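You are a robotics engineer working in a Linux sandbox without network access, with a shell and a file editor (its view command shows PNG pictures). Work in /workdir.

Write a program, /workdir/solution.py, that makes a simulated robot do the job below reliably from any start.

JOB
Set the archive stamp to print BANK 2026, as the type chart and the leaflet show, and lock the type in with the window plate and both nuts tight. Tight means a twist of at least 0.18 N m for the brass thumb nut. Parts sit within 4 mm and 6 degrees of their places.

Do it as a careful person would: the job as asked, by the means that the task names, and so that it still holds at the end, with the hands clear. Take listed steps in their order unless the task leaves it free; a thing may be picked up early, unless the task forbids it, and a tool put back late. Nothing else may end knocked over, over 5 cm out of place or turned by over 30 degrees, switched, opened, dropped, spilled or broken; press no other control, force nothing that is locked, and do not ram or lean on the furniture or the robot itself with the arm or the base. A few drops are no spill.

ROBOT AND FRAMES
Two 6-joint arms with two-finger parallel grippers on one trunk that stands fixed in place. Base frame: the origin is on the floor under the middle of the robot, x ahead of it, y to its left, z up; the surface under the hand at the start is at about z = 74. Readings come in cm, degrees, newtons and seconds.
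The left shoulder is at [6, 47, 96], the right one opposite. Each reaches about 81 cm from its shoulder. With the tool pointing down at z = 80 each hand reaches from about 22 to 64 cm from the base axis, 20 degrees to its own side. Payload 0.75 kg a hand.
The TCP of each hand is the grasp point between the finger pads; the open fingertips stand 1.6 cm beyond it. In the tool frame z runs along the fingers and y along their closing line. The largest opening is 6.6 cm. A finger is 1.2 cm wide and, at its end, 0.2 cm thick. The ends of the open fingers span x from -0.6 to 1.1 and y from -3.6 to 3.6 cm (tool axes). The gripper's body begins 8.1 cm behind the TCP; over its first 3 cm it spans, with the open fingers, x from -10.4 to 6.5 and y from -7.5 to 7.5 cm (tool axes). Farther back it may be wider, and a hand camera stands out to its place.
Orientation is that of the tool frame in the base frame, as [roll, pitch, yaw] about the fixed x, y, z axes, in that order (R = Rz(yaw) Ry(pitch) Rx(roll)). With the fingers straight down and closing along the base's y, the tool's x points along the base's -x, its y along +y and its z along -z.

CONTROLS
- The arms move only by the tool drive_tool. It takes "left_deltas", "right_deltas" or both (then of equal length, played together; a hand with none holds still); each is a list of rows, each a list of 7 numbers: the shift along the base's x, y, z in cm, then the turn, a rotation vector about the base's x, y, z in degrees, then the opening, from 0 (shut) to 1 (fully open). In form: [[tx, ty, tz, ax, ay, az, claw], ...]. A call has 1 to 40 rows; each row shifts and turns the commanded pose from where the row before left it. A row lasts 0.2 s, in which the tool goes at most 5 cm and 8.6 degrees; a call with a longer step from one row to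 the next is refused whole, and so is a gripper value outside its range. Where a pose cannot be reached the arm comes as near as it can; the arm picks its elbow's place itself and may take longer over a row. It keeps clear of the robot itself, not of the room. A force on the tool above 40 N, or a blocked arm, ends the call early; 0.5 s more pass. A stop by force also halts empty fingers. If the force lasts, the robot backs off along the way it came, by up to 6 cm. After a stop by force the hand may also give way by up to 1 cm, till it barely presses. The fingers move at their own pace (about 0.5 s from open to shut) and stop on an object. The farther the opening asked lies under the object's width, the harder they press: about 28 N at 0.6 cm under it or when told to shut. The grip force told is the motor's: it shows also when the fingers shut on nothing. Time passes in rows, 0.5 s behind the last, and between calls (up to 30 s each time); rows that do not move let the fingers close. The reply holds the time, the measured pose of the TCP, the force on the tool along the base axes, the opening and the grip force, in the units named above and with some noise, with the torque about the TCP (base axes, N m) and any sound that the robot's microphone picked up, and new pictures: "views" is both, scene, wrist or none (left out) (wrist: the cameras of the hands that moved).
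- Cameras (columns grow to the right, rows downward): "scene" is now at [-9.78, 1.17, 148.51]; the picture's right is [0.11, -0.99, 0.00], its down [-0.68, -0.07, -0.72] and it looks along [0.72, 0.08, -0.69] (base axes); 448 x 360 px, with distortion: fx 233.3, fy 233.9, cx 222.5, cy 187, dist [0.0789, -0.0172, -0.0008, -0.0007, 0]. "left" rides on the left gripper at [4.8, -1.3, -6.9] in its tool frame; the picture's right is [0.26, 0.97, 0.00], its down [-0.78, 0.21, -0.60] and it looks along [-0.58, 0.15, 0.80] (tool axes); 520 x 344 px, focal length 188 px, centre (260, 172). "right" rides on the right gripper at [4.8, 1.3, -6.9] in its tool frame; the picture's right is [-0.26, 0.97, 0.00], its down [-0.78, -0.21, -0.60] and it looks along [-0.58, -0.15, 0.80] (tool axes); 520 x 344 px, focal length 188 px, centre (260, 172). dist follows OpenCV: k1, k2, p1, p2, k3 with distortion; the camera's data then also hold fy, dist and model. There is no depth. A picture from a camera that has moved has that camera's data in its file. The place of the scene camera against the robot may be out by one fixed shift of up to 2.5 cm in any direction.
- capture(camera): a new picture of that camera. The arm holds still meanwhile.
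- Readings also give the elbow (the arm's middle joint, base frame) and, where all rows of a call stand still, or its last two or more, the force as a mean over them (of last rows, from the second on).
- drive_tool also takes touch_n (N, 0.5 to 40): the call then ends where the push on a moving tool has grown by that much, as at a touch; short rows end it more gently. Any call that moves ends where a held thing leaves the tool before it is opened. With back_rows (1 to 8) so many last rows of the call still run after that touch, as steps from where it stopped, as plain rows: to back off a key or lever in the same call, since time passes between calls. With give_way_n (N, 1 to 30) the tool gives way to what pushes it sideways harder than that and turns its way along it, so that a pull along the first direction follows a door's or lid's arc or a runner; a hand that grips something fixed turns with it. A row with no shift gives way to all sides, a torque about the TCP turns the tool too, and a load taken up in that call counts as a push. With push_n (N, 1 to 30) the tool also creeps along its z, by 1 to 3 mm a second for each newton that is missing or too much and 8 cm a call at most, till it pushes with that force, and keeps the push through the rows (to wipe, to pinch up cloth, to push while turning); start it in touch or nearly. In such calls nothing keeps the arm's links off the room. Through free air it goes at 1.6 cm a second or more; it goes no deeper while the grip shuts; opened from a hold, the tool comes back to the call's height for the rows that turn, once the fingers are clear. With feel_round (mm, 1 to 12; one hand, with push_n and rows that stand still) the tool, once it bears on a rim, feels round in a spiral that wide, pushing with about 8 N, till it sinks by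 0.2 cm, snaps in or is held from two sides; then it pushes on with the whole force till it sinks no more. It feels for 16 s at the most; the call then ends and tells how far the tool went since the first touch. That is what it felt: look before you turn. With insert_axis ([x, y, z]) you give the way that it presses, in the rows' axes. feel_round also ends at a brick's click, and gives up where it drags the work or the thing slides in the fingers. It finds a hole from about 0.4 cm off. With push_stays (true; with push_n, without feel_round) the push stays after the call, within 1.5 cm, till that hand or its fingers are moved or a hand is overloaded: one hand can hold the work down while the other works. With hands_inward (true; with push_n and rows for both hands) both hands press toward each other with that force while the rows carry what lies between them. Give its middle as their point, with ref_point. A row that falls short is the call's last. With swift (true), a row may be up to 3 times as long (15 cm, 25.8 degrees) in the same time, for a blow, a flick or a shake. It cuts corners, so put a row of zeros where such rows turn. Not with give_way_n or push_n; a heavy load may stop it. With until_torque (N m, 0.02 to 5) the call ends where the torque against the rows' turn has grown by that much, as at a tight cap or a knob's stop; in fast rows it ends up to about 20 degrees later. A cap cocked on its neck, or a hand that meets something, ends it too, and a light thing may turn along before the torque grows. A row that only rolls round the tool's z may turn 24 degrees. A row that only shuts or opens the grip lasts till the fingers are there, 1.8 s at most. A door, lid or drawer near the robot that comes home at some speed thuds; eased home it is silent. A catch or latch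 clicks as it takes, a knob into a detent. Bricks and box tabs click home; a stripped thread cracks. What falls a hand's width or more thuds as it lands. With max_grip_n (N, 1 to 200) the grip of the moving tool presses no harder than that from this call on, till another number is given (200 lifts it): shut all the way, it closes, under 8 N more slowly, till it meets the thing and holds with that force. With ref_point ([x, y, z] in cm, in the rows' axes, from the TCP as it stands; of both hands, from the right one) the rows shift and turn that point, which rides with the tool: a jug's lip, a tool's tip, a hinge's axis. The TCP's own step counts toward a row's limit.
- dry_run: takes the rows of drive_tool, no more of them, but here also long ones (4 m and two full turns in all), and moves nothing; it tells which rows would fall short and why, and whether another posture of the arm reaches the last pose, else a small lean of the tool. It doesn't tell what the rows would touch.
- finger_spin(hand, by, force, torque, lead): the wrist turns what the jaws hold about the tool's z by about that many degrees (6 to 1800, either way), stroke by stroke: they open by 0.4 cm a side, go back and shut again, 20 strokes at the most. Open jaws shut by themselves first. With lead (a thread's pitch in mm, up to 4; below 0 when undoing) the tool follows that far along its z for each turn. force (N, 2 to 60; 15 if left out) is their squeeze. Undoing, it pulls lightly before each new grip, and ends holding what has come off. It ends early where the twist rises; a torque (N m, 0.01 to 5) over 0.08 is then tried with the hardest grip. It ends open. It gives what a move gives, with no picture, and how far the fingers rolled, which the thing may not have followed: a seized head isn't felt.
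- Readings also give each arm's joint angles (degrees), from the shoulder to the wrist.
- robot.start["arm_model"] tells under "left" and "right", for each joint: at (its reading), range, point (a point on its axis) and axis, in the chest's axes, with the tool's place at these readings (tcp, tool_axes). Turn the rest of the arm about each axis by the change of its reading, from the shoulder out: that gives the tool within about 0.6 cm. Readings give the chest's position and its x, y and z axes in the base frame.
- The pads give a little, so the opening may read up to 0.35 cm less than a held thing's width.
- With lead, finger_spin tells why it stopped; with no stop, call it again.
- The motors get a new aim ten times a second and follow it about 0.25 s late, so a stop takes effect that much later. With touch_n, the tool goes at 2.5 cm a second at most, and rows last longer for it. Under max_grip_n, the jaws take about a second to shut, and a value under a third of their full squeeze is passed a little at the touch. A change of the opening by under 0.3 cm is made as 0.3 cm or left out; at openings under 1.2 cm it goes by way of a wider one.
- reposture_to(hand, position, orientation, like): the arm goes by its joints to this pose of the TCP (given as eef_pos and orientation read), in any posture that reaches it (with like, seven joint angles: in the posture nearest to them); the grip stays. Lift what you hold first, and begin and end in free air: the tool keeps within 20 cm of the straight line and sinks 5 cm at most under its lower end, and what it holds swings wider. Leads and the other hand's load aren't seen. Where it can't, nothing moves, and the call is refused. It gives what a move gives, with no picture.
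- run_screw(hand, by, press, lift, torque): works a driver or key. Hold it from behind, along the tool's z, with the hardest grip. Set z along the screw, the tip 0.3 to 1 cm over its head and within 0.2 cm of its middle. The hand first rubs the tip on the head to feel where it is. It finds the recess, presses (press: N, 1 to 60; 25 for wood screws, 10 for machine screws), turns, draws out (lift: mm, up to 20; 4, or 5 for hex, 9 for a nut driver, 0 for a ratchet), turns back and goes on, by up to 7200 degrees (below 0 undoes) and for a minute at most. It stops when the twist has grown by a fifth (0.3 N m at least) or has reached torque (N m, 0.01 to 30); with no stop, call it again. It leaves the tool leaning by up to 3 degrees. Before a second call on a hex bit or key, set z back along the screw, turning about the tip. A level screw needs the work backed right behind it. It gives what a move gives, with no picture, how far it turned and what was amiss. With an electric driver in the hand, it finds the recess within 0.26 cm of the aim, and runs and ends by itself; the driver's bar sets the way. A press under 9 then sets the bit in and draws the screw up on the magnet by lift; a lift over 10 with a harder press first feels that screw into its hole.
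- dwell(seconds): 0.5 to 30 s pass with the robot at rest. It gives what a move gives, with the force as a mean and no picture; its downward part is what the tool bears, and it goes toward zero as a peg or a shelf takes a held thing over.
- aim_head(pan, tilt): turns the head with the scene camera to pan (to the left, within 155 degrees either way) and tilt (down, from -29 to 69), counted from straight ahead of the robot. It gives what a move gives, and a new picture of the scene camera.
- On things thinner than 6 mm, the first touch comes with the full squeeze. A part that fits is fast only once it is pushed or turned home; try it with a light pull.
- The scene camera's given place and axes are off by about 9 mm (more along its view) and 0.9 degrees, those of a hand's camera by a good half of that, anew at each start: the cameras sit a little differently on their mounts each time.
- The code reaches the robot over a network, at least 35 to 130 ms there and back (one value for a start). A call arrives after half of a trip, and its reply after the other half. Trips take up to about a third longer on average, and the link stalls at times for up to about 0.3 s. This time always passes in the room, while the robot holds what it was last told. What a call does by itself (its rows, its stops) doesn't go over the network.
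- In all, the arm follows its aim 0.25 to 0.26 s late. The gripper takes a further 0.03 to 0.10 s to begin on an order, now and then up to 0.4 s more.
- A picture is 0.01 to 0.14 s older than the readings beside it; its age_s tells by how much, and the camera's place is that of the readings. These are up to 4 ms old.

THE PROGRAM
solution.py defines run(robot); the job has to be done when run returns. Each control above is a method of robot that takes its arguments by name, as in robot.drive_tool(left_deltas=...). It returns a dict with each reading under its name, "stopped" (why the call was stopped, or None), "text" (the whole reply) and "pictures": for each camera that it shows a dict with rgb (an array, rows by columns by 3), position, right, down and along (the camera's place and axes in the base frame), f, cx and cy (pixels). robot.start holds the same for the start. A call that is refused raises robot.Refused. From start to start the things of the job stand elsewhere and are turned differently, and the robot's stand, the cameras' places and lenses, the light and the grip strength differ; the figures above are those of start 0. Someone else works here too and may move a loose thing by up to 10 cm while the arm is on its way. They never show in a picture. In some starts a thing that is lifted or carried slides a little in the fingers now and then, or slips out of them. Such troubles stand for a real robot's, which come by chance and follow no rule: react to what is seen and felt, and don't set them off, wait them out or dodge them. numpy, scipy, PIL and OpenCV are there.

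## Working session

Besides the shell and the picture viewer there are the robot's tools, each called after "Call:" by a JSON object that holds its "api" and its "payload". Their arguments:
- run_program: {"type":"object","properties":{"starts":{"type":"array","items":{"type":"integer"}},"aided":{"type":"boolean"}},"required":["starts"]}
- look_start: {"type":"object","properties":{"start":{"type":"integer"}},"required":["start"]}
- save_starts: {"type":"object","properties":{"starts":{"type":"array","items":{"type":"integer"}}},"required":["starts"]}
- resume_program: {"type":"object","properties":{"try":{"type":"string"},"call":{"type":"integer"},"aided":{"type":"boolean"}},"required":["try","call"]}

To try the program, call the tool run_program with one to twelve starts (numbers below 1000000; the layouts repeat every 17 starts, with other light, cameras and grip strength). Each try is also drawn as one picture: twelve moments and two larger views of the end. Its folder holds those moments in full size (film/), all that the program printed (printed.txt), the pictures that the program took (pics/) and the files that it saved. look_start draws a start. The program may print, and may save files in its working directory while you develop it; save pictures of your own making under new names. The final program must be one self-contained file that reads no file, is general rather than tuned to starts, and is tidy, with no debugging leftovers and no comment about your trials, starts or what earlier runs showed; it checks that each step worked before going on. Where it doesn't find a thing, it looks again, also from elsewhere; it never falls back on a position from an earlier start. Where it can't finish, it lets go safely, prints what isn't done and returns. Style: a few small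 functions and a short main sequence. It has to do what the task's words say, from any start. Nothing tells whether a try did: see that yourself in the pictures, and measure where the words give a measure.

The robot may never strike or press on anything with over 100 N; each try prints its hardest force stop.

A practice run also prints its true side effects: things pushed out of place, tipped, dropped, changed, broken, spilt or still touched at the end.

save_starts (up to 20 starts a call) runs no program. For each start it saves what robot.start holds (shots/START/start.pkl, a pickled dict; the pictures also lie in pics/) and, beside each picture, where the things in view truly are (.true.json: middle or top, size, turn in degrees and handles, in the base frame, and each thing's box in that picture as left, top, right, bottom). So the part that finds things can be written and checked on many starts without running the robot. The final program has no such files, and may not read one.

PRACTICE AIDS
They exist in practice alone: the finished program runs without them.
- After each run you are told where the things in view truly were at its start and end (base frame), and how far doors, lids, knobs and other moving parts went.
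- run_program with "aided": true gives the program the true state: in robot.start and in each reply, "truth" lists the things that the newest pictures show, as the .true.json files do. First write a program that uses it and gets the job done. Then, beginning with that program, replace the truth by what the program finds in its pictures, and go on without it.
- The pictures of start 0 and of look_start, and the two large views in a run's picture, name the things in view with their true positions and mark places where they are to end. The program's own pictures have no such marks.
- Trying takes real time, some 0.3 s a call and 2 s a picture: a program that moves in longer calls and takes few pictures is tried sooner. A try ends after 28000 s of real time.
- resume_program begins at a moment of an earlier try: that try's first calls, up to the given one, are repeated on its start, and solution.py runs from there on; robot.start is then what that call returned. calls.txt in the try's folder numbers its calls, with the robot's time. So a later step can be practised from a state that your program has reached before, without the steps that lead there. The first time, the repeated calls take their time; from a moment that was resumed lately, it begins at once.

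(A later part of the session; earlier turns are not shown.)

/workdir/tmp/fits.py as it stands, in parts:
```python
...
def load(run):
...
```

Call:
{"api": "run_program", "payload": {"starts": [141,142,143,144,145,146,147,148,149,150]}}

```text
start 141: the program ran to its end; ended at 1236 s after 640 calls; force stops 0; side effects: none; picture: runs/084_start141/film.png
truly, at the start (base frame, cm): letter b type middle [48.4, 34.9, 75.3], turned -80.0 degrees; letter a type middle [54.5, -11.6, 75.3], turned -106.0 degrees; letter n type middle [32.9, 35.6, 75.3], turned -52.0 degrees; letter k type middle [38.1, -23.1, 75.3], turned -65.0 degrees; type spacer middle [32.1, 20.4, 75.0], turned -67.0 degrees; figure two type middle [36.1, -4.5, 75.3], turned -131.0 degrees; figure nought type middle [53.1, 33.5, 75.3], turned -96.0 degrees; figure two type middle [46.8, 40.3, 75.3], turned -92.0 degrees; figure six type middle [52.0, -1.9, 75.3], turned -93.0 degrees; window plate middle [60.3, 38.4, 75.5], turned -90.0 degrees; brass thumb nut middle [60.1, -12.5, 74.5], turned 68.0 degrees; brass thumb nut middle [66.2, -18.6, 74.5], turned 91.0 degrees; figure five type middle [43.0, 36.5, 75.3], turned -86.0 degrees; plate rest middle [60.3, 38.4, 74.6], turned -90.0 degrees; stamp block middle [45.0, 10.0, 76.6], turned -90.0 degrees; letter x type middle [49.0, -16.5, 75.3], turned -97.0 degrees
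truly, at the end (base frame, cm): letter b type middle [44.9, 3.4, 78.3], turned -90.0 degrees; letter a type middle [45.0, 5.3, 78.3], turned -90.0 degrees; letter n type middle [45.0, 7.2, 78.3], turned -90.0 degrees; letter k type middle [45.0, 9.0, 78.3], turned -90.0 degrees; figure two type middle [45.0, 14.9, 78.3], turned -90.0 degrees; figure nought type middle [45.0, 13.3, 78.3], turned -90.0 degrees; figure two type middle [45.0, 11.7, 78.3], turned -90.0 degrees; figure six type middle [45.0, 16.5, 78.3], turned -90.0 degrees; window plate middle [45.0, 10.1, 78.0], turned -90.0 degrees; brass thumb nut middle [45.1, 21.3, 78.7], turned -9.0 degrees; brass thumb nut middle [44.9, -1.3, 78.7], turned 107.0 degrees; figure five type middle [43.0, 36.5, 75.3], turned -86.0 degrees; plate rest middle [60.3, 38.4, 74.6], turned -90.0 degrees; letter x type middle [49.0, -16.5, 75.3], turned -97.0 degrees; stamp block middle [45.0, 10.0, 76.6], turned -90.0 degrees
The stamp is set and locked.

start 142: the program ran to its end; ended at 1220 s after 598 calls; force stops 0; side effects: none; picture: runs/084_start142/film.png
truly, at the start (base frame, cm): letter b type middle [51.1, 26.5, 75.3], turned -66.0 degrees; letter a type middle [56.3, 0.6, 75.3], turned -92.0 degrees; letter n type middle [35.1, 36.4, 75.3], turned -78.0 degrees; letter k type middle [49.4, -21.6, 75.3], turned -88.0 degrees; type spacer middle [36.3, 25.7, 75.0], turned -113.0 degrees; figure two type middle [41.2, -11.5, 75.3], turned -97.0 degrees; figure nought type middle [36.6, 31.8, 75.3], turned -115.0 degrees; figure two type middle [38.2, 45.7, 75.3], turned -73.0 degrees; figure six type middle [49.8, -12.0, 75.3], turned -108.0 degrees; window plate middle [58.9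, 36.3, 75.5], turned -85.0 degrees; brass thumb nut middle [62.5, -4.0, 74.5], turned 71.0 degrees; brass thumb nut middle [56.0, -13.9, 74.5], turned 67.0 degrees; stamp block middle [45.0, 10.0, 76.6], turned -90.0 degrees; letter x type middle [49.0, -16.5, 75.3], turned -97.0 degrees; figure five type middle [43.0, 36.5, 75.3], turned -86.0 degrees; plate rest middle [58.9, 36.3, 74.6], turned -85.0 degrees
truly, at the end (base frame, cm): letter b type middle [45.0, 3.4, 78.3], turned -91.0 degrees; letter a type middle [45.0, 5.2, 78.3], turned -91.0 degrees; letter n type middle [45.0, 7.1, 78.3], turned -91.0 degrees; letter k type middle [45.0, 9.0, 78.3], turned -91.0 degrees; figure two type middle [45.0, 14.9, 78.3], turned -90.0 degrees; figure nought type middle [45.0, 13.3, 78.3], turned -91.0 degrees; figure two type middle [45.0, 11.7, 78.3], turned -91.0 degrees; figure six type middle [45.0, 16.5, 78.3], turned -90.0 degrees; window plate middle [45.0, 10.0, 78.0], turned -90.0 degrees; brass thumb nut middle [45.1, 21.3, 78.7], turned -3.0 degrees; brass thumb nut middle [44.9, -1.3, 78.7], turned 63.0 degrees; figure five type middle [43.0, 36.5, 75.3], turned -86.0 degrees; plate rest middle [58.9, 36.3, 74.6], turned -85.0 degrees; letter x type middle [49.0, -16.5, 75.3], turned -97.0 degrees; stamp block middle [45.0, 10.0, 76.6], turned -90.0 degrees
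The stamp is set and locked.

start 143: the program ran to its end; ended at 1239 s after 627 calls; force stops 0; side effects: none; picture: runs/084_start143/film.png
truly, at the start (base frame, cm): letter b type middle [39.1, 40.6, 75.3], turned -72.0 degrees; letter a type middle [42.2, -10.6, 75.3], turned -83.0 degrees; letter n type middle [32.8, 29.9, 75.3], turned -63.0 degrees; letter k type middle [49.2, -26.7, 75.3], turned -117.0 degrees; type spacer middle [38.5, 30.4, 75.0], turned -59.0 degrees; figure two type middle [34.1, -17.0, 75.3], turned -113.0 degrees; figure nought type middle [53.3, 23.1, 75.3], turned -76.0 degrees; figure two type middle [52.2, 34.3, 75.3], turned -66.0 degrees; figure six type middle [50.0, -10.0, 75.3], turned -100.0 degrees; window plate middle [60.7, 27.0, 75.5], turned -96.0 degrees; brass thumb nut middle [57.6, -1.8, 74.5], turned 114.0 degrees; brass thumb nut middle [56.7, -23.9, 74.5], turned 71.0 degrees; figure five type middle [43.0, 36.5, 75.3], turned -86.0 degrees; stamp block middle [45.0, 10.0, 76.6], turned -90.0 degrees; plate rest middle [60.7, 27.0, 74.6], turned -96.0 degrees; letter x type middle [49.0, -16.5, 75.3], turned -97.0 degrees
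truly, at the end (base frame, cm): letter b type middle [44.9, 3.4, 78.3], turned -90.0 degrees; letter a type middle [44.9, 5.2, 78.3], turned -91.0 degrees; letter n type middle [45.0, 7.1, 78.3], turned -91.0 degrees; letter k type middle [45.0, 8.9, 78.3], turned -91.0 degrees; type spacer middle [45.0, 10.3, 78.0], turned -91.0 degrees; figure two type middle [45.0, 14.8, 78.3], turned -90.0 degrees; figure nought type middle [45.0, 13.2, 78.3], turned -90.0 degrees; figure two type middle [45.0, 11.6, 78.3], turned -91.0 degrees; figure six type middle [45.0, 16.4, 78.3], turned -90.0 degrees; window plate middle [45.0, 10.0, 78.0], turned -90.0 degrees; brass thumb nut middle [45.1, 21.2, 78.7], turned 119.0 degrees; brass thumb nut middle [44.9, -1.4, 78.7], turned 96.0 degrees; figure five type middle [43.0, 36.5, 75.3], turned -86.0 degrees; letter x type middle [49.0, -16.5, 75.3], turned -97.0 degrees; plate rest middle [60.7, 27.0, 74.6], turned -96.0 degrees; stamp block middle [45.0, 9.9, 76.6], turned -90.0 degrees
The stamp is set and locked.

start 144: the program ran to its end; ended at 1097 s after 580 calls; force stops 0; side effects: none; picture: runs/084_start144/film.png
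truly, at the start (base frame, cm): letter b type middle [36.9, 32.6, 75.3], turned -113.0 degrees; letter a type middle [31.8, -1.7, 75.3], turned -103.0 degrees; letter n type middle [30.4, 41.2, 75.3], turned -86.0 degrees; letter k type middle [41.0, -9.6, 75.3], turned -104.0 degrees; type spacer middle [34.0, 23.2, 75.0], turned -49.0 degrees; figure two type middle [39.8, -14.5, 75.3], turned -105.0 degrees; figure nought type middle [60.4, 17.9, 75.3], turned -51.0 degrees; figure two type middle [37.8, 38.3, 75.3], turned -70.0 degrees; figure six type middle [54.8, -4.1, 75.3], turned -120.0 degrees; window plate middle [57.2, 34.7, 75.5], turned -82.0 degrees; brass thumb nut middle [55.8, -12.6, 74.5], turned 75.0 degrees; brass thumb nut middle [57.6, -22.0, 74.5], turned 108.0 degrees; stamp block middle [45.0, 10.0, 76.6], turned -90.0 degrees; figure five type middle [43.0, 36.5, 75.3], turned -86.0 degrees; letter x type middle [49.0, -16.5, 75.3], turned -97.0 degrees; plate rest middle [57.2, 34.7, 74.6], turned -82.0 degrees
truly, at the end (base frame, cm): letter b type middle [45.0, 3.4, 78.3], turned -90.0 degrees; letter a type middle [45.0, 5.2, 78.3], turned -90.0 degrees; letter n type middle [45.0, 7.1, 78.3], turned -90.0 degrees; letter k type middle [45.0, 9.0, 78.3], turned -90.0 degrees; figure two type middle [45.0, 14.8, 78.3], turned -90.0 degrees; figure nought type middle [45.0, 13.2, 78.3], turned -90.0 degrees; figure two type middle [45.0, 11.6, 78.3], turned -90.0 degrees; figure six type middle [45.1, 16.4, 78.3], turned -90.0 degrees; window plate middle [45.0, 10.0, 78.0], turned -90.0 degrees; brass thumb nut middle [45.1, 21.2, 78.7], turned -6.0 degrees; brass thumb nut middle [45.0, -1.4, 78.7], turned 147.0 degrees;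 figure five type middle [43.0, 36.5, 75.3], turned -86.0 degrees; plate rest middle [57.2, 34.7, 74.6], turned -82.0 degrees; letter x type middle [49.0, -16.5, 75.3], turned -97.0 degrees; stamp block middle [45.0, 9.9, 76.6], turned -90.0 degrees; leaflet middle [76.0, 38.5, 87.3], turned -85.0 degrees
The stamp is set and locked.

start 145: the program ran to its end; ended at 1282 s after 664 calls; force stops 0; side effects: none; picture: runs/084_start145/film.png
truly, at the start (base frame, cm): letter b type middle [49.0, 36.4, 75.3], turned -85.0 degrees; letter a type middle [30.3, 2.8, 75.3], turned -122.0 degrees; letter n type middle [33.9, 45.1, 75.3], turned -48.0 degrees; letter k type middle [42.7, -22.8, 75.3], turned -105.0 degrees; type spacer middle [33.9, 18.3, 75.0], turned -119.0 degrees; figure two type middle [36.7, -4.5, 75.3], turned -75.0 degrees; figure nought type middle [53.9, 29.9, 75.3], turned -72.0 degrees; figure two type middle [48.9, 30.9, 75.3], turned -91.0 degrees; figure six type middle [47.3, -9.2, 75.3], turned -67.0 degrees; window plate middle [60.6, 26.2, 75.5], turned -88.0 degrees; brass thumb nut middle [59.3, -4.4, 74.5], turned 85.0 degrees; brass thumb nut middle [67.4, -10.4, 74.5], turned 56.0 degrees; stamp block middle [45.0, 10.0, 76.6], turned -90.0 degrees; letter x type middle [49.0, -16.5, 75.3], turned -97.0 degrees; figure five type middle [43.0, 36.5, 75.3], turned -86.0 degrees; plate rest middle [60.6, 26.2, 74.6], turned -88.0 degrees
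truly, at the end (base frame, cm): letter b type middle [45.0, 3.5, 78.3], turned -90.0 degrees; letter a type middle [45.0, 5.3, 78.3], turned -90.0 degrees; letter n type middle [45.0, 7.2, 78.3], turned -90.0 degrees; letter k type middle [45.0, 9.0, 78.3], turned -90.0 degrees; figure two type middle [45.0, 14.9, 78.3], turned -90.0 degrees; figure six type middle [45.0, 16.5, 78.3], turned -90.0 degrees; window plate middle [45.0, 10.0, 78.0], turned -90.0 degrees; brass thumb nut middle [45.1, 21.4, 78.7], turned 94.0 degrees; brass thumb nut middle [44.9, -1.2, 78.7], turned 57.0 degrees; figure five type middle [43.0, 36.5, 75.3], turned -86.0 degrees; letter x type middle [49.0, -16.5, 75.3], turned -97.0 degrees; plate rest middle [60.7, 26.2, 74.6], turned -88.0 degrees; stamp block middle [45.0, 10.1, 76.6], turned -90.0 degrees
Trouble: stopped in row 1 (right hand): the held thing left the tool; the commanded pose is now the measured one.
The stamp is set and locked.

start 146: the program ran to its end; ended at 1156 s after 596 calls; force stops 0; side effects: none; picture: runs/084_start146/film.png
truly, at the start (base frame, cm): letter b type middle [48.8, 36.4, 75.3], turned -120.0 degrees; letter a type middle [30.3, -8.2, 75.3], turned -102.0 degrees; letter n type middle [35.3, 44.3, 75.3], turned -64.0 degrees; letter k type middle [38.1, -17.7, 75.3], turned -94.0 degrees; type spacer middle [32.7, 18.3, 75.0], turned -79.0 degrees; figure two type middle [43.0, -20.1, 75.3], turned -107.0 degrees; figure nought type middle [38.2, 27.2, 75.3], turned -92.0 degrees; figure two type middle [59.3, 41.1, 75.3], turned -73.0 degrees; figure six type middle [42.3, -11.3, 75.3], turned -74.0 degrees; window plate middle [56.0, 25.1, 75.5],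 turned -94.0 degrees; brass thumb nut middle [53.0, 0.0, 74.5], turned 109.0 degrees; brass thumb nut middle [58.2, -22.4, 74.5], turned 98.0 degrees; stamp block middle [45.0, 10.0, 76.6], turned -90.0 degrees; letter x type middle [49.0, -16.5, 75.3], turned -97.0 degrees; figure five type middle [43.0, 36.5, 75.3], turned -86.0 degrees; plate rest middle [56.0, 25.1, 74.6], turned -94.0 degrees
truly, at the end (base frame, cm): letter b type middle [44.9, 3.3, 78.3], turned -90.0 degrees; letter a type middle [44.9, 5.2, 78.3], turned -90.0 degrees; letter n type middle [44.9, 7.1, 78.3], turned -90.0 degrees; letter k type middle [45.0, 8.9, 78.3], turned -90.0 degrees; figure two type middle [45.0, 11.6, 78.3], turned -90.0 degrees; figure six type middle [45.0, 16.4, 78.3], turned -90.0 degrees; window plate middle [44.9, 9.9, 78.0], turned -90.0 degrees; brass thumb nut middle [45.1, 21.2, 78.7], turned 107.0 degrees; brass thumb nut middle [44.9, -1.4, 78.7], turned 135.0 degrees; figure five type middle [43.0, 36.5, 75.3], turned -86.0 degrees; plate rest middle [56.0, 25.1, 74.6], turned -94.0 degrees; letter x type middle [49.0, -16.5, 75.3], turned -97.0 degrees; stamp block middle [45.0, 9.9, 76.6], turned -90.0 degrees
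The stamp is set and locked.

start 147: the program ran to its end; ended at 1165 s after 638 calls; force stops 0; side effects: none; picture: runs/084_start147/film.png
truly, at the start (base frame, cm): letter b type middle [48.1, 36.4, 75.3], turned -86.0 degrees; letter a type middle [29.6, 0.2, 75.3], turned -66.0 degrees; letter n type middle [34.2, 33.6, 75.3], turned -56.0 degrees; letter k type middle [58.2, -21.8, 75.3], turned -125.0 degrees; type spacer middle [40.0, 29.8, 75.0], turned -89.0 degrees; figure two type middle [34.7, -15.5, 75.3], turned -102.0 degrees; figure nought type middle [48.6, 32.5, 75.3], turned -95.0 degrees; figure two type middle [39.9, 46.5, 75.3], turned -118.0 degrees; figure six type middle [41.9, -9.0, 75.3], turned -102.0 degrees; window plate middle [56.7, 33.7, 75.5], turned -96.0 degrees; brass thumb nut middle [53.5, -3.9, 74.5], turned 110.0 degrees; brass thumb nut middle [67.7, -12.5, 74.5], turned 126.0 degrees; stamp block middle [45.0, 10.0, 76.6], turned -90.0 degrees; letter x type middle [49.0, -16.5, 75.3], turned -97.0 degrees; figure five type middle [43.0, 36.5, 75.3], turned -86.0 degrees; plate rest middle [56.7, 33.7, 74.6], turned -96.0 degrees
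truly, at the end (base frame, cm): letter b type middle [44.9, 3.4, 78.3], turned -90.0 degrees; letter a type middle [45.0, 5.2, 78.3], turned -90.0 degrees; letter n type middle [45.0, 7.1, 78.3], turned -90.0 degrees; letter k type middle [45.0, 9.0, 78.3], turned -90.0 degrees; figure nought type middle [45.0, 13.2, 78.3], turned -90.0 degrees; figure two type middle [45.0, 11.7, 78.3], turned -90.0 degrees; figure six type middle [45.0, 16.4, 78.3], turned -90.0 degrees; window plate middle [45.0, 9.9, 78.0], turned -90.0 degrees; brass thumb nut middle [45.1, 21.3, 78.7], turned 20.0 degrees; brass thumb nut middle [45.0, -1.3, 78.7], turned 136.0 degrees; figure five type middle [43.0, 36.5, 75.3], turned -86.0 degrees; plate rest middle [56.7, 33.7, 74.6], turned -96.0 degrees; letter x type middle [49.0, -16.5, 75.3], turned -97.0 degrees; stamp block middle [45.0, 10.0, 76.6], turned -90.0 degrees
Trouble: 2 is no longer where it was.
The stamp is set and locked.

start 148: the program ran to its end; ended at 1277 s after 693 calls; force stops 1, the hardest at 40 N; side effects: none; picture: runs/084_start148/film.png
truly, at the start (base frame, cm): letter b type middle [38.1, 27.5, 75.3], turned -95.0 degrees; letter a type middle [38.6, -10.0, 75.3], turned -121.0 degrees; letter n type middle [46.3, 47.0, 75.3], turned -112.0 degrees; letter k type middle [60.0, -18.2, 75.3], turned -68.0 degrees; type spacer middle [33.1, 31.7, 75.0], turned -107.0 degrees; figure two type middle [43.7, -19.8, 75.3], turned -88.0 degrees; figure nought type middle [51.0, 32.8, 75.3], turned -77.0 degrees; figure two type middle [36.4, 45.8, 75.3], turned -70.0 degrees; figure six type middle [55.7, -10.0, 75.3], turned -101.0 degrees; window plate middle [61.0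, 25.3, 75.5], turned -73.0 degrees; brass thumb nut middle [61.7, -6.1, 74.5], turned 118.0 degrees; brass thumb nut middle [54.2, -18.8, 74.5], turned 69.0 degrees; stamp block middle [45.0, 10.0, 76.6], turned -90.0 degrees; letter x type middle [49.0, -16.5, 75.3], turned -97.0 degrees; figure five type middle [43.0, 36.5, 75.3], turned -86.0 degrees; plate rest middle [61.0, 25.3, 74.6], turned -73.0 degrees
truly, at the end (base frame, cm): letter a type middle [45.0, 5.3, 78.3], turned -90.0 degrees; letter n type middle [45.0, 7.2, 78.3], turned -90.0 degrees; letter k type middle [45.0, 9.0, 78.3], turned -90.0 degrees; figure two type middle [45.0, 15.0, 78.3], turned -90.0 degrees; figure six type middle [45.0, 16.6, 78.3], turned -90.0 degrees; window plate middle [45.0, 10.1, 78.0], turned -90.0 degrees; brass thumb nut middle [45.1, 21.3, 78.7], turned 121.0 degrees; brass thumb nut middle [45.1, -1.3, 78.7], turned 99.0 degrees; figure five type middle [43.0, 36.5, 75.3], turned -86.0 degrees; letter x type middle [49.0, -16.5, 75.3], turned -97.0 degrees; plate rest middle [61.0, 25.3, 74.6], turned -73.0 degrees; stamp block middle [45.1, 10.0, 76.6], turned -90.0 degrees
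Trouble: stopped in row 2 (right hand): the force on the tool passed its limit at 40 N (the readings are from after the stop); the commanded pose is now the measured one.
The stamp is set and locked.

start 149: the program ran to its end; ended at 1511 s after 786 calls; force stops 0; side effects: none; picture: runs/084_start149/film.png
truly, at the start (base frame, cm): letter b type middle [49.1, 37.5, 75.3], turned -95.0 degrees; letter a type middle [29.4, -5.6, 75.3], turned -90.0 degrees; letter n type middle [35.8, 31.5, 75.3], turned -112.0 degrees; letter k type middle [37.4, -8.9, 75.3], turned -117.0 degrees; type spacer middle [33.3, 26.7, 75.0], turned -97.0 degrees; figure two type middle [39.4, -17.0, 75.3], turned -83.0 degrees; figure nought type middle [37.0, 19.7, 75.3], turned -124.0 degrees; figure two type middle [40.2, 45.6, 75.3], turned -67.0 degrees; figure six type middle [51.6, -5.4, 75.3], turned -121.0 degrees; window plate middle [57.6, 39.4, 75.5], turned -101.0 degrees; brass thumb nut middle [56.0, -10.6, 74.5], turned 88.0 degrees; brass thumb nut middle [55.8, -20.8, 74.5], turned 67.0 degrees; figure five type middle [43.0, 36.5, 75.3], turned -86.0 degrees; plate rest middle [57.6, 39.4, 74.6], turned -101.0 degrees; stamp block middle [45.0, 10.0, 76.6], turned -90.0 degrees; letter x type middle [49.0, -16.5, 75.3], turned -97.0 degrees
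truly, at the end (base frame, cm): letter b type middle [45.0, 3.3, 78.3], turned -90.0 degrees; letter a type middle [45.0, 5.2, 78.3], turned -90.0 degrees; letter n type middle [45.1, 7.1, 78.3], turned -90.0 degrees; letter k type middle [45.0, 8.9, 78.3], turned -90.0 degrees; type spacer middle [45.1, 10.3, 78.0], turned -90.0 degrees; figure two type middle [45.1, 14.8, 78.3], turned -90.0 degrees; figure nought type middle [45.1, 13.2, 78.3], turned -90.0 degrees; figure two type middle [45.1, 11.6, 78.3], turned -90.0 degrees; figure six type middle [45.1, 16.4, 78.3], turned -90.0 degrees; window plate middle [45.0, 10.0, 78.0], turned -90.0 degrees; brass thumb nut middle [45.1, 21.2, 78.7], turned 150.0 degrees; brass thumb nut middle [45.1, -1.4, 78.7], turned 109.0 degrees; figure five type middle [43.0, 36.5, 75.3], turned -86.0 degrees; plate rest middle [57.6, 39.4, 74.6], turned -101.0 degrees; letter x type middle [49.0, -16.5, 75.3], turned -97.0 degrees; stamp block middle [45.1, 9.9, 76.6], turned -90.0 degrees
Trouble: 6 is no longer where it was.
Trouble: stopped in row 13 (right hand): the held thing left the tool; the commanded pose is now the measured one.
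Trouble: stopped in row 6 (left hand): the held thing left the tool; the commanded pose is now the measured one.
The stamp is set and locked.

start 150: the program ran to its end; ended at 1221 s after 600 calls; force stops 0; side effects: none; picture: runs/084_start150/film.png
truly, at the start (base frame, cm): letter b type middle [50.6, 36.4, 75.3], turned -99.0 degrees; letter a type middle [36.5, -4.0, 75.3], turned -97.0 degrees; letter n type middle [35.4, 45.1, 75.3], turned -115.0 degrees; letter k type middle [58.5, -13.8, 75.3], turned -89.0 degrees; type spacer middle [46.2, 30.7, 75.0], turned -59.0 degrees; figure two type middle [43.6, -20.7, 75.3], turned -134.0 degrees; figure nought type middle [37.2, 21.6, 75.3], turned -110.0 degrees; figure two type middle [48.5, 40.9, 75.3], turned -76.0 degrees; figure six type middle [53.4, -10.7, 75.3], turned -112.0 degrees; window plate middle [59.4, 35.7, 75.5], turned -97.0 degrees; brass thumb nut middle [58.1, -4.7, 74.5], turned 58.0 degrees; brass thumb nut middle [58.8, -18.5, 74.5], turned 67.0 degrees; stamp block middle [45.0, 10.0, 76.6], turned -90.0 degrees; figure five type middle [43.0, 36.5, 75.3], turned -86.0 degrees; letter x type middle [49.0, -16.5, 75.3], turned -97.0 degrees; plate rest middle [59.4, 35.7, 74.6], turned -97.0 degrees
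truly, at the end (base frame, cm): letter b type middle [45.0, 3.4, 78.3], turned -90.0 degrees; letter a type middle [45.0, 5.3, 78.3], turned -90.0 degrees; letter n type middle [45.0, 7.1, 78.3], turned -90.0 degrees; letter k type middle [45.0, 9.0, 78.3], turned -90.0 degrees; type spacer middle [45.0, 10.4, 78.0], turned -90.0 degrees; figure two type middle [45.0, 14.8, 78.3], turned -90.0 degrees; figure nought type middle [45.0, 13.3, 78.3], turned -90.0 degrees; figure two type middle [45.0, 11.7, 78.3], turned -90.0 degrees; figure six type middle [45.0, 16.4, 78.3], turned -90.0 degrees; window plate middle [45.0, 10.0, 78.0], turned -90.0 degrees; brass thumb nut middle [45.1, 21.3, 78.7], turned -27.0 degrees; brass thumb nut middle [44.9, -1.3, 78.7], turned 75.0 degrees; figure five type middle [43.0, 36.5, 75.3], turned -86.0 degrees; plate rest middle [59.4, 35.7, 74.6], turned -97.0 degrees; letter x type middle [49.0, -16.5, 75.3], turned -97.0 degrees; stamp block middle [45.0, 10.0, 76.6], turned -90.0 degrees
The stamp is set and locked.
```

```bash
cd /workdir && md5sum solution.py runs/084_start150/solution.py && python - <<'E'
import cv2,numpy as np,glob,json
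tiles=[]
for s in range(141,151):
    pick=None
    for f in sorted(glob.glob(f'runs/084_start{s}/pics/*_left.png')):
        j=json.load(open(f[:-3]+'json')); p=np.array(j['position'])
        if 35<p[0]<39 and 7<p[1]<10.5 and 90<p[2]<93.2: pick=f,j
    f,j=pick; p=np.array(j['position']); im=cv2.imread(f)
    ys,xs=np.meshgrid(np.linspace(25,-5,600),np.linspace(50.5,41,190))
    d=np.dstack([xs,ys,0*xs+79.6])-p; z=d@j['along']
    t=cv2.remap(im,np.float32(j['cx']+j['f']*(d@j['right'])/z),np.float32(j['cy']+j['f']*(d@j['down'])/z),cv2.INTER_CUBIC)
    t=np.ascontiguousarray(t[:,::-1]); cv2.putText(t,f'{s} {f[-12:-4]} (mirrored)',(4,14),0,.5,(0,255,255),1); tiles.append(t)
cv2.imwrite('tmp/v.png',np.vstack([np.hstack(tiles[i:i+2]) for i in range(0,10,2)]))
E
```

```text
ff5622b5bb95177341c1745f4e459312  solution.py
ff5622b5bb95177341c1745f4e459312  runs/084_start150/solution.py
```

View /workdir/tmp/v.png

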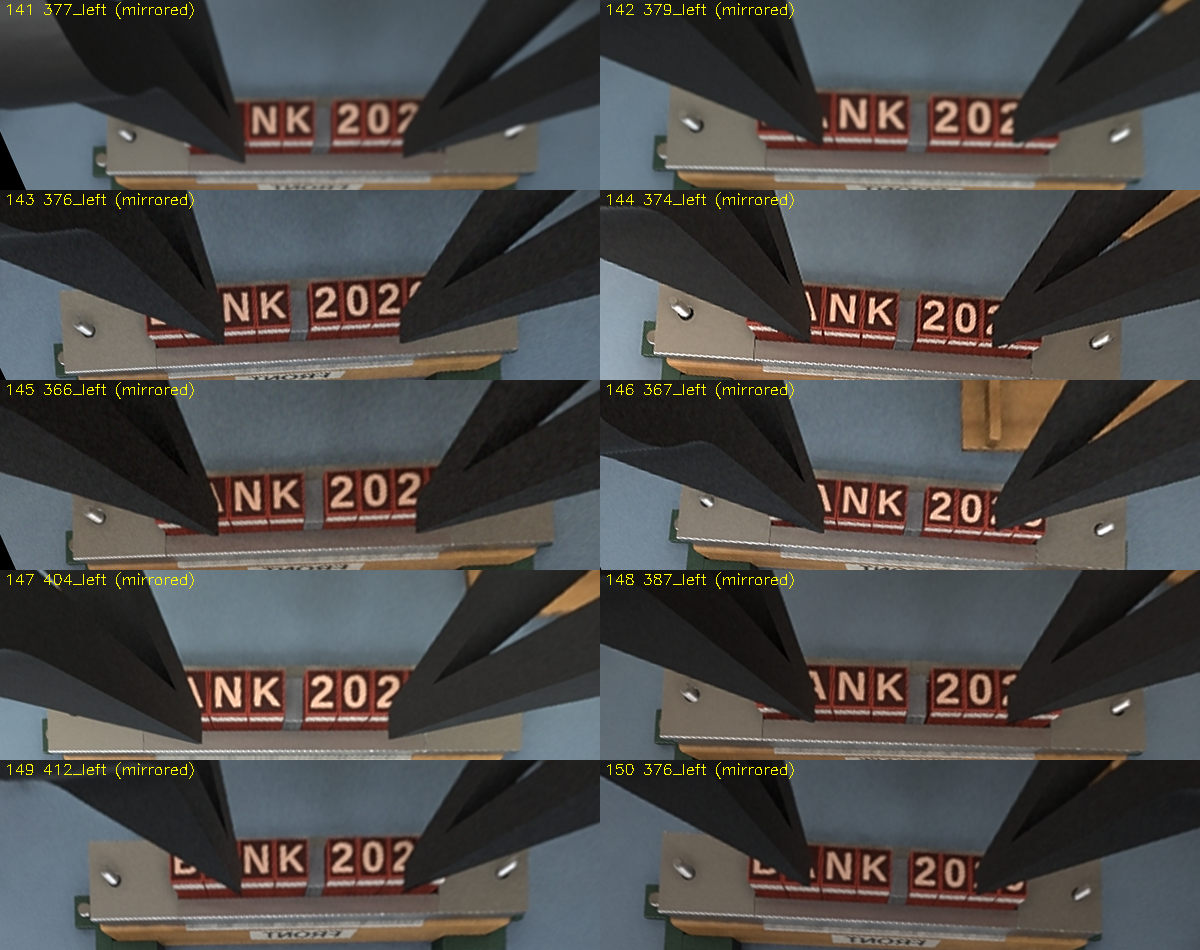

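View /workdir/runs/084_start148/film.png

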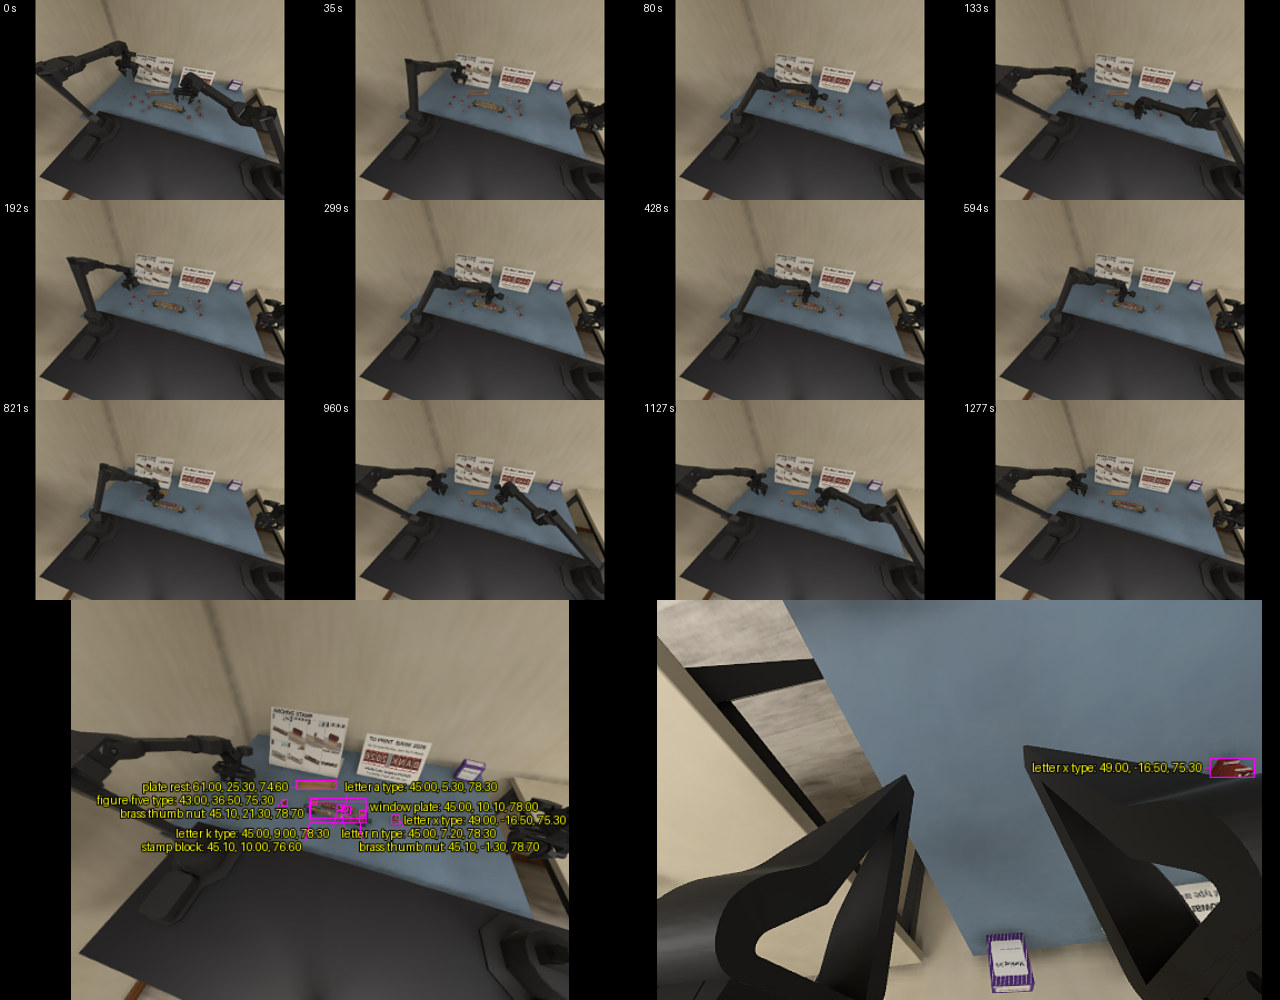

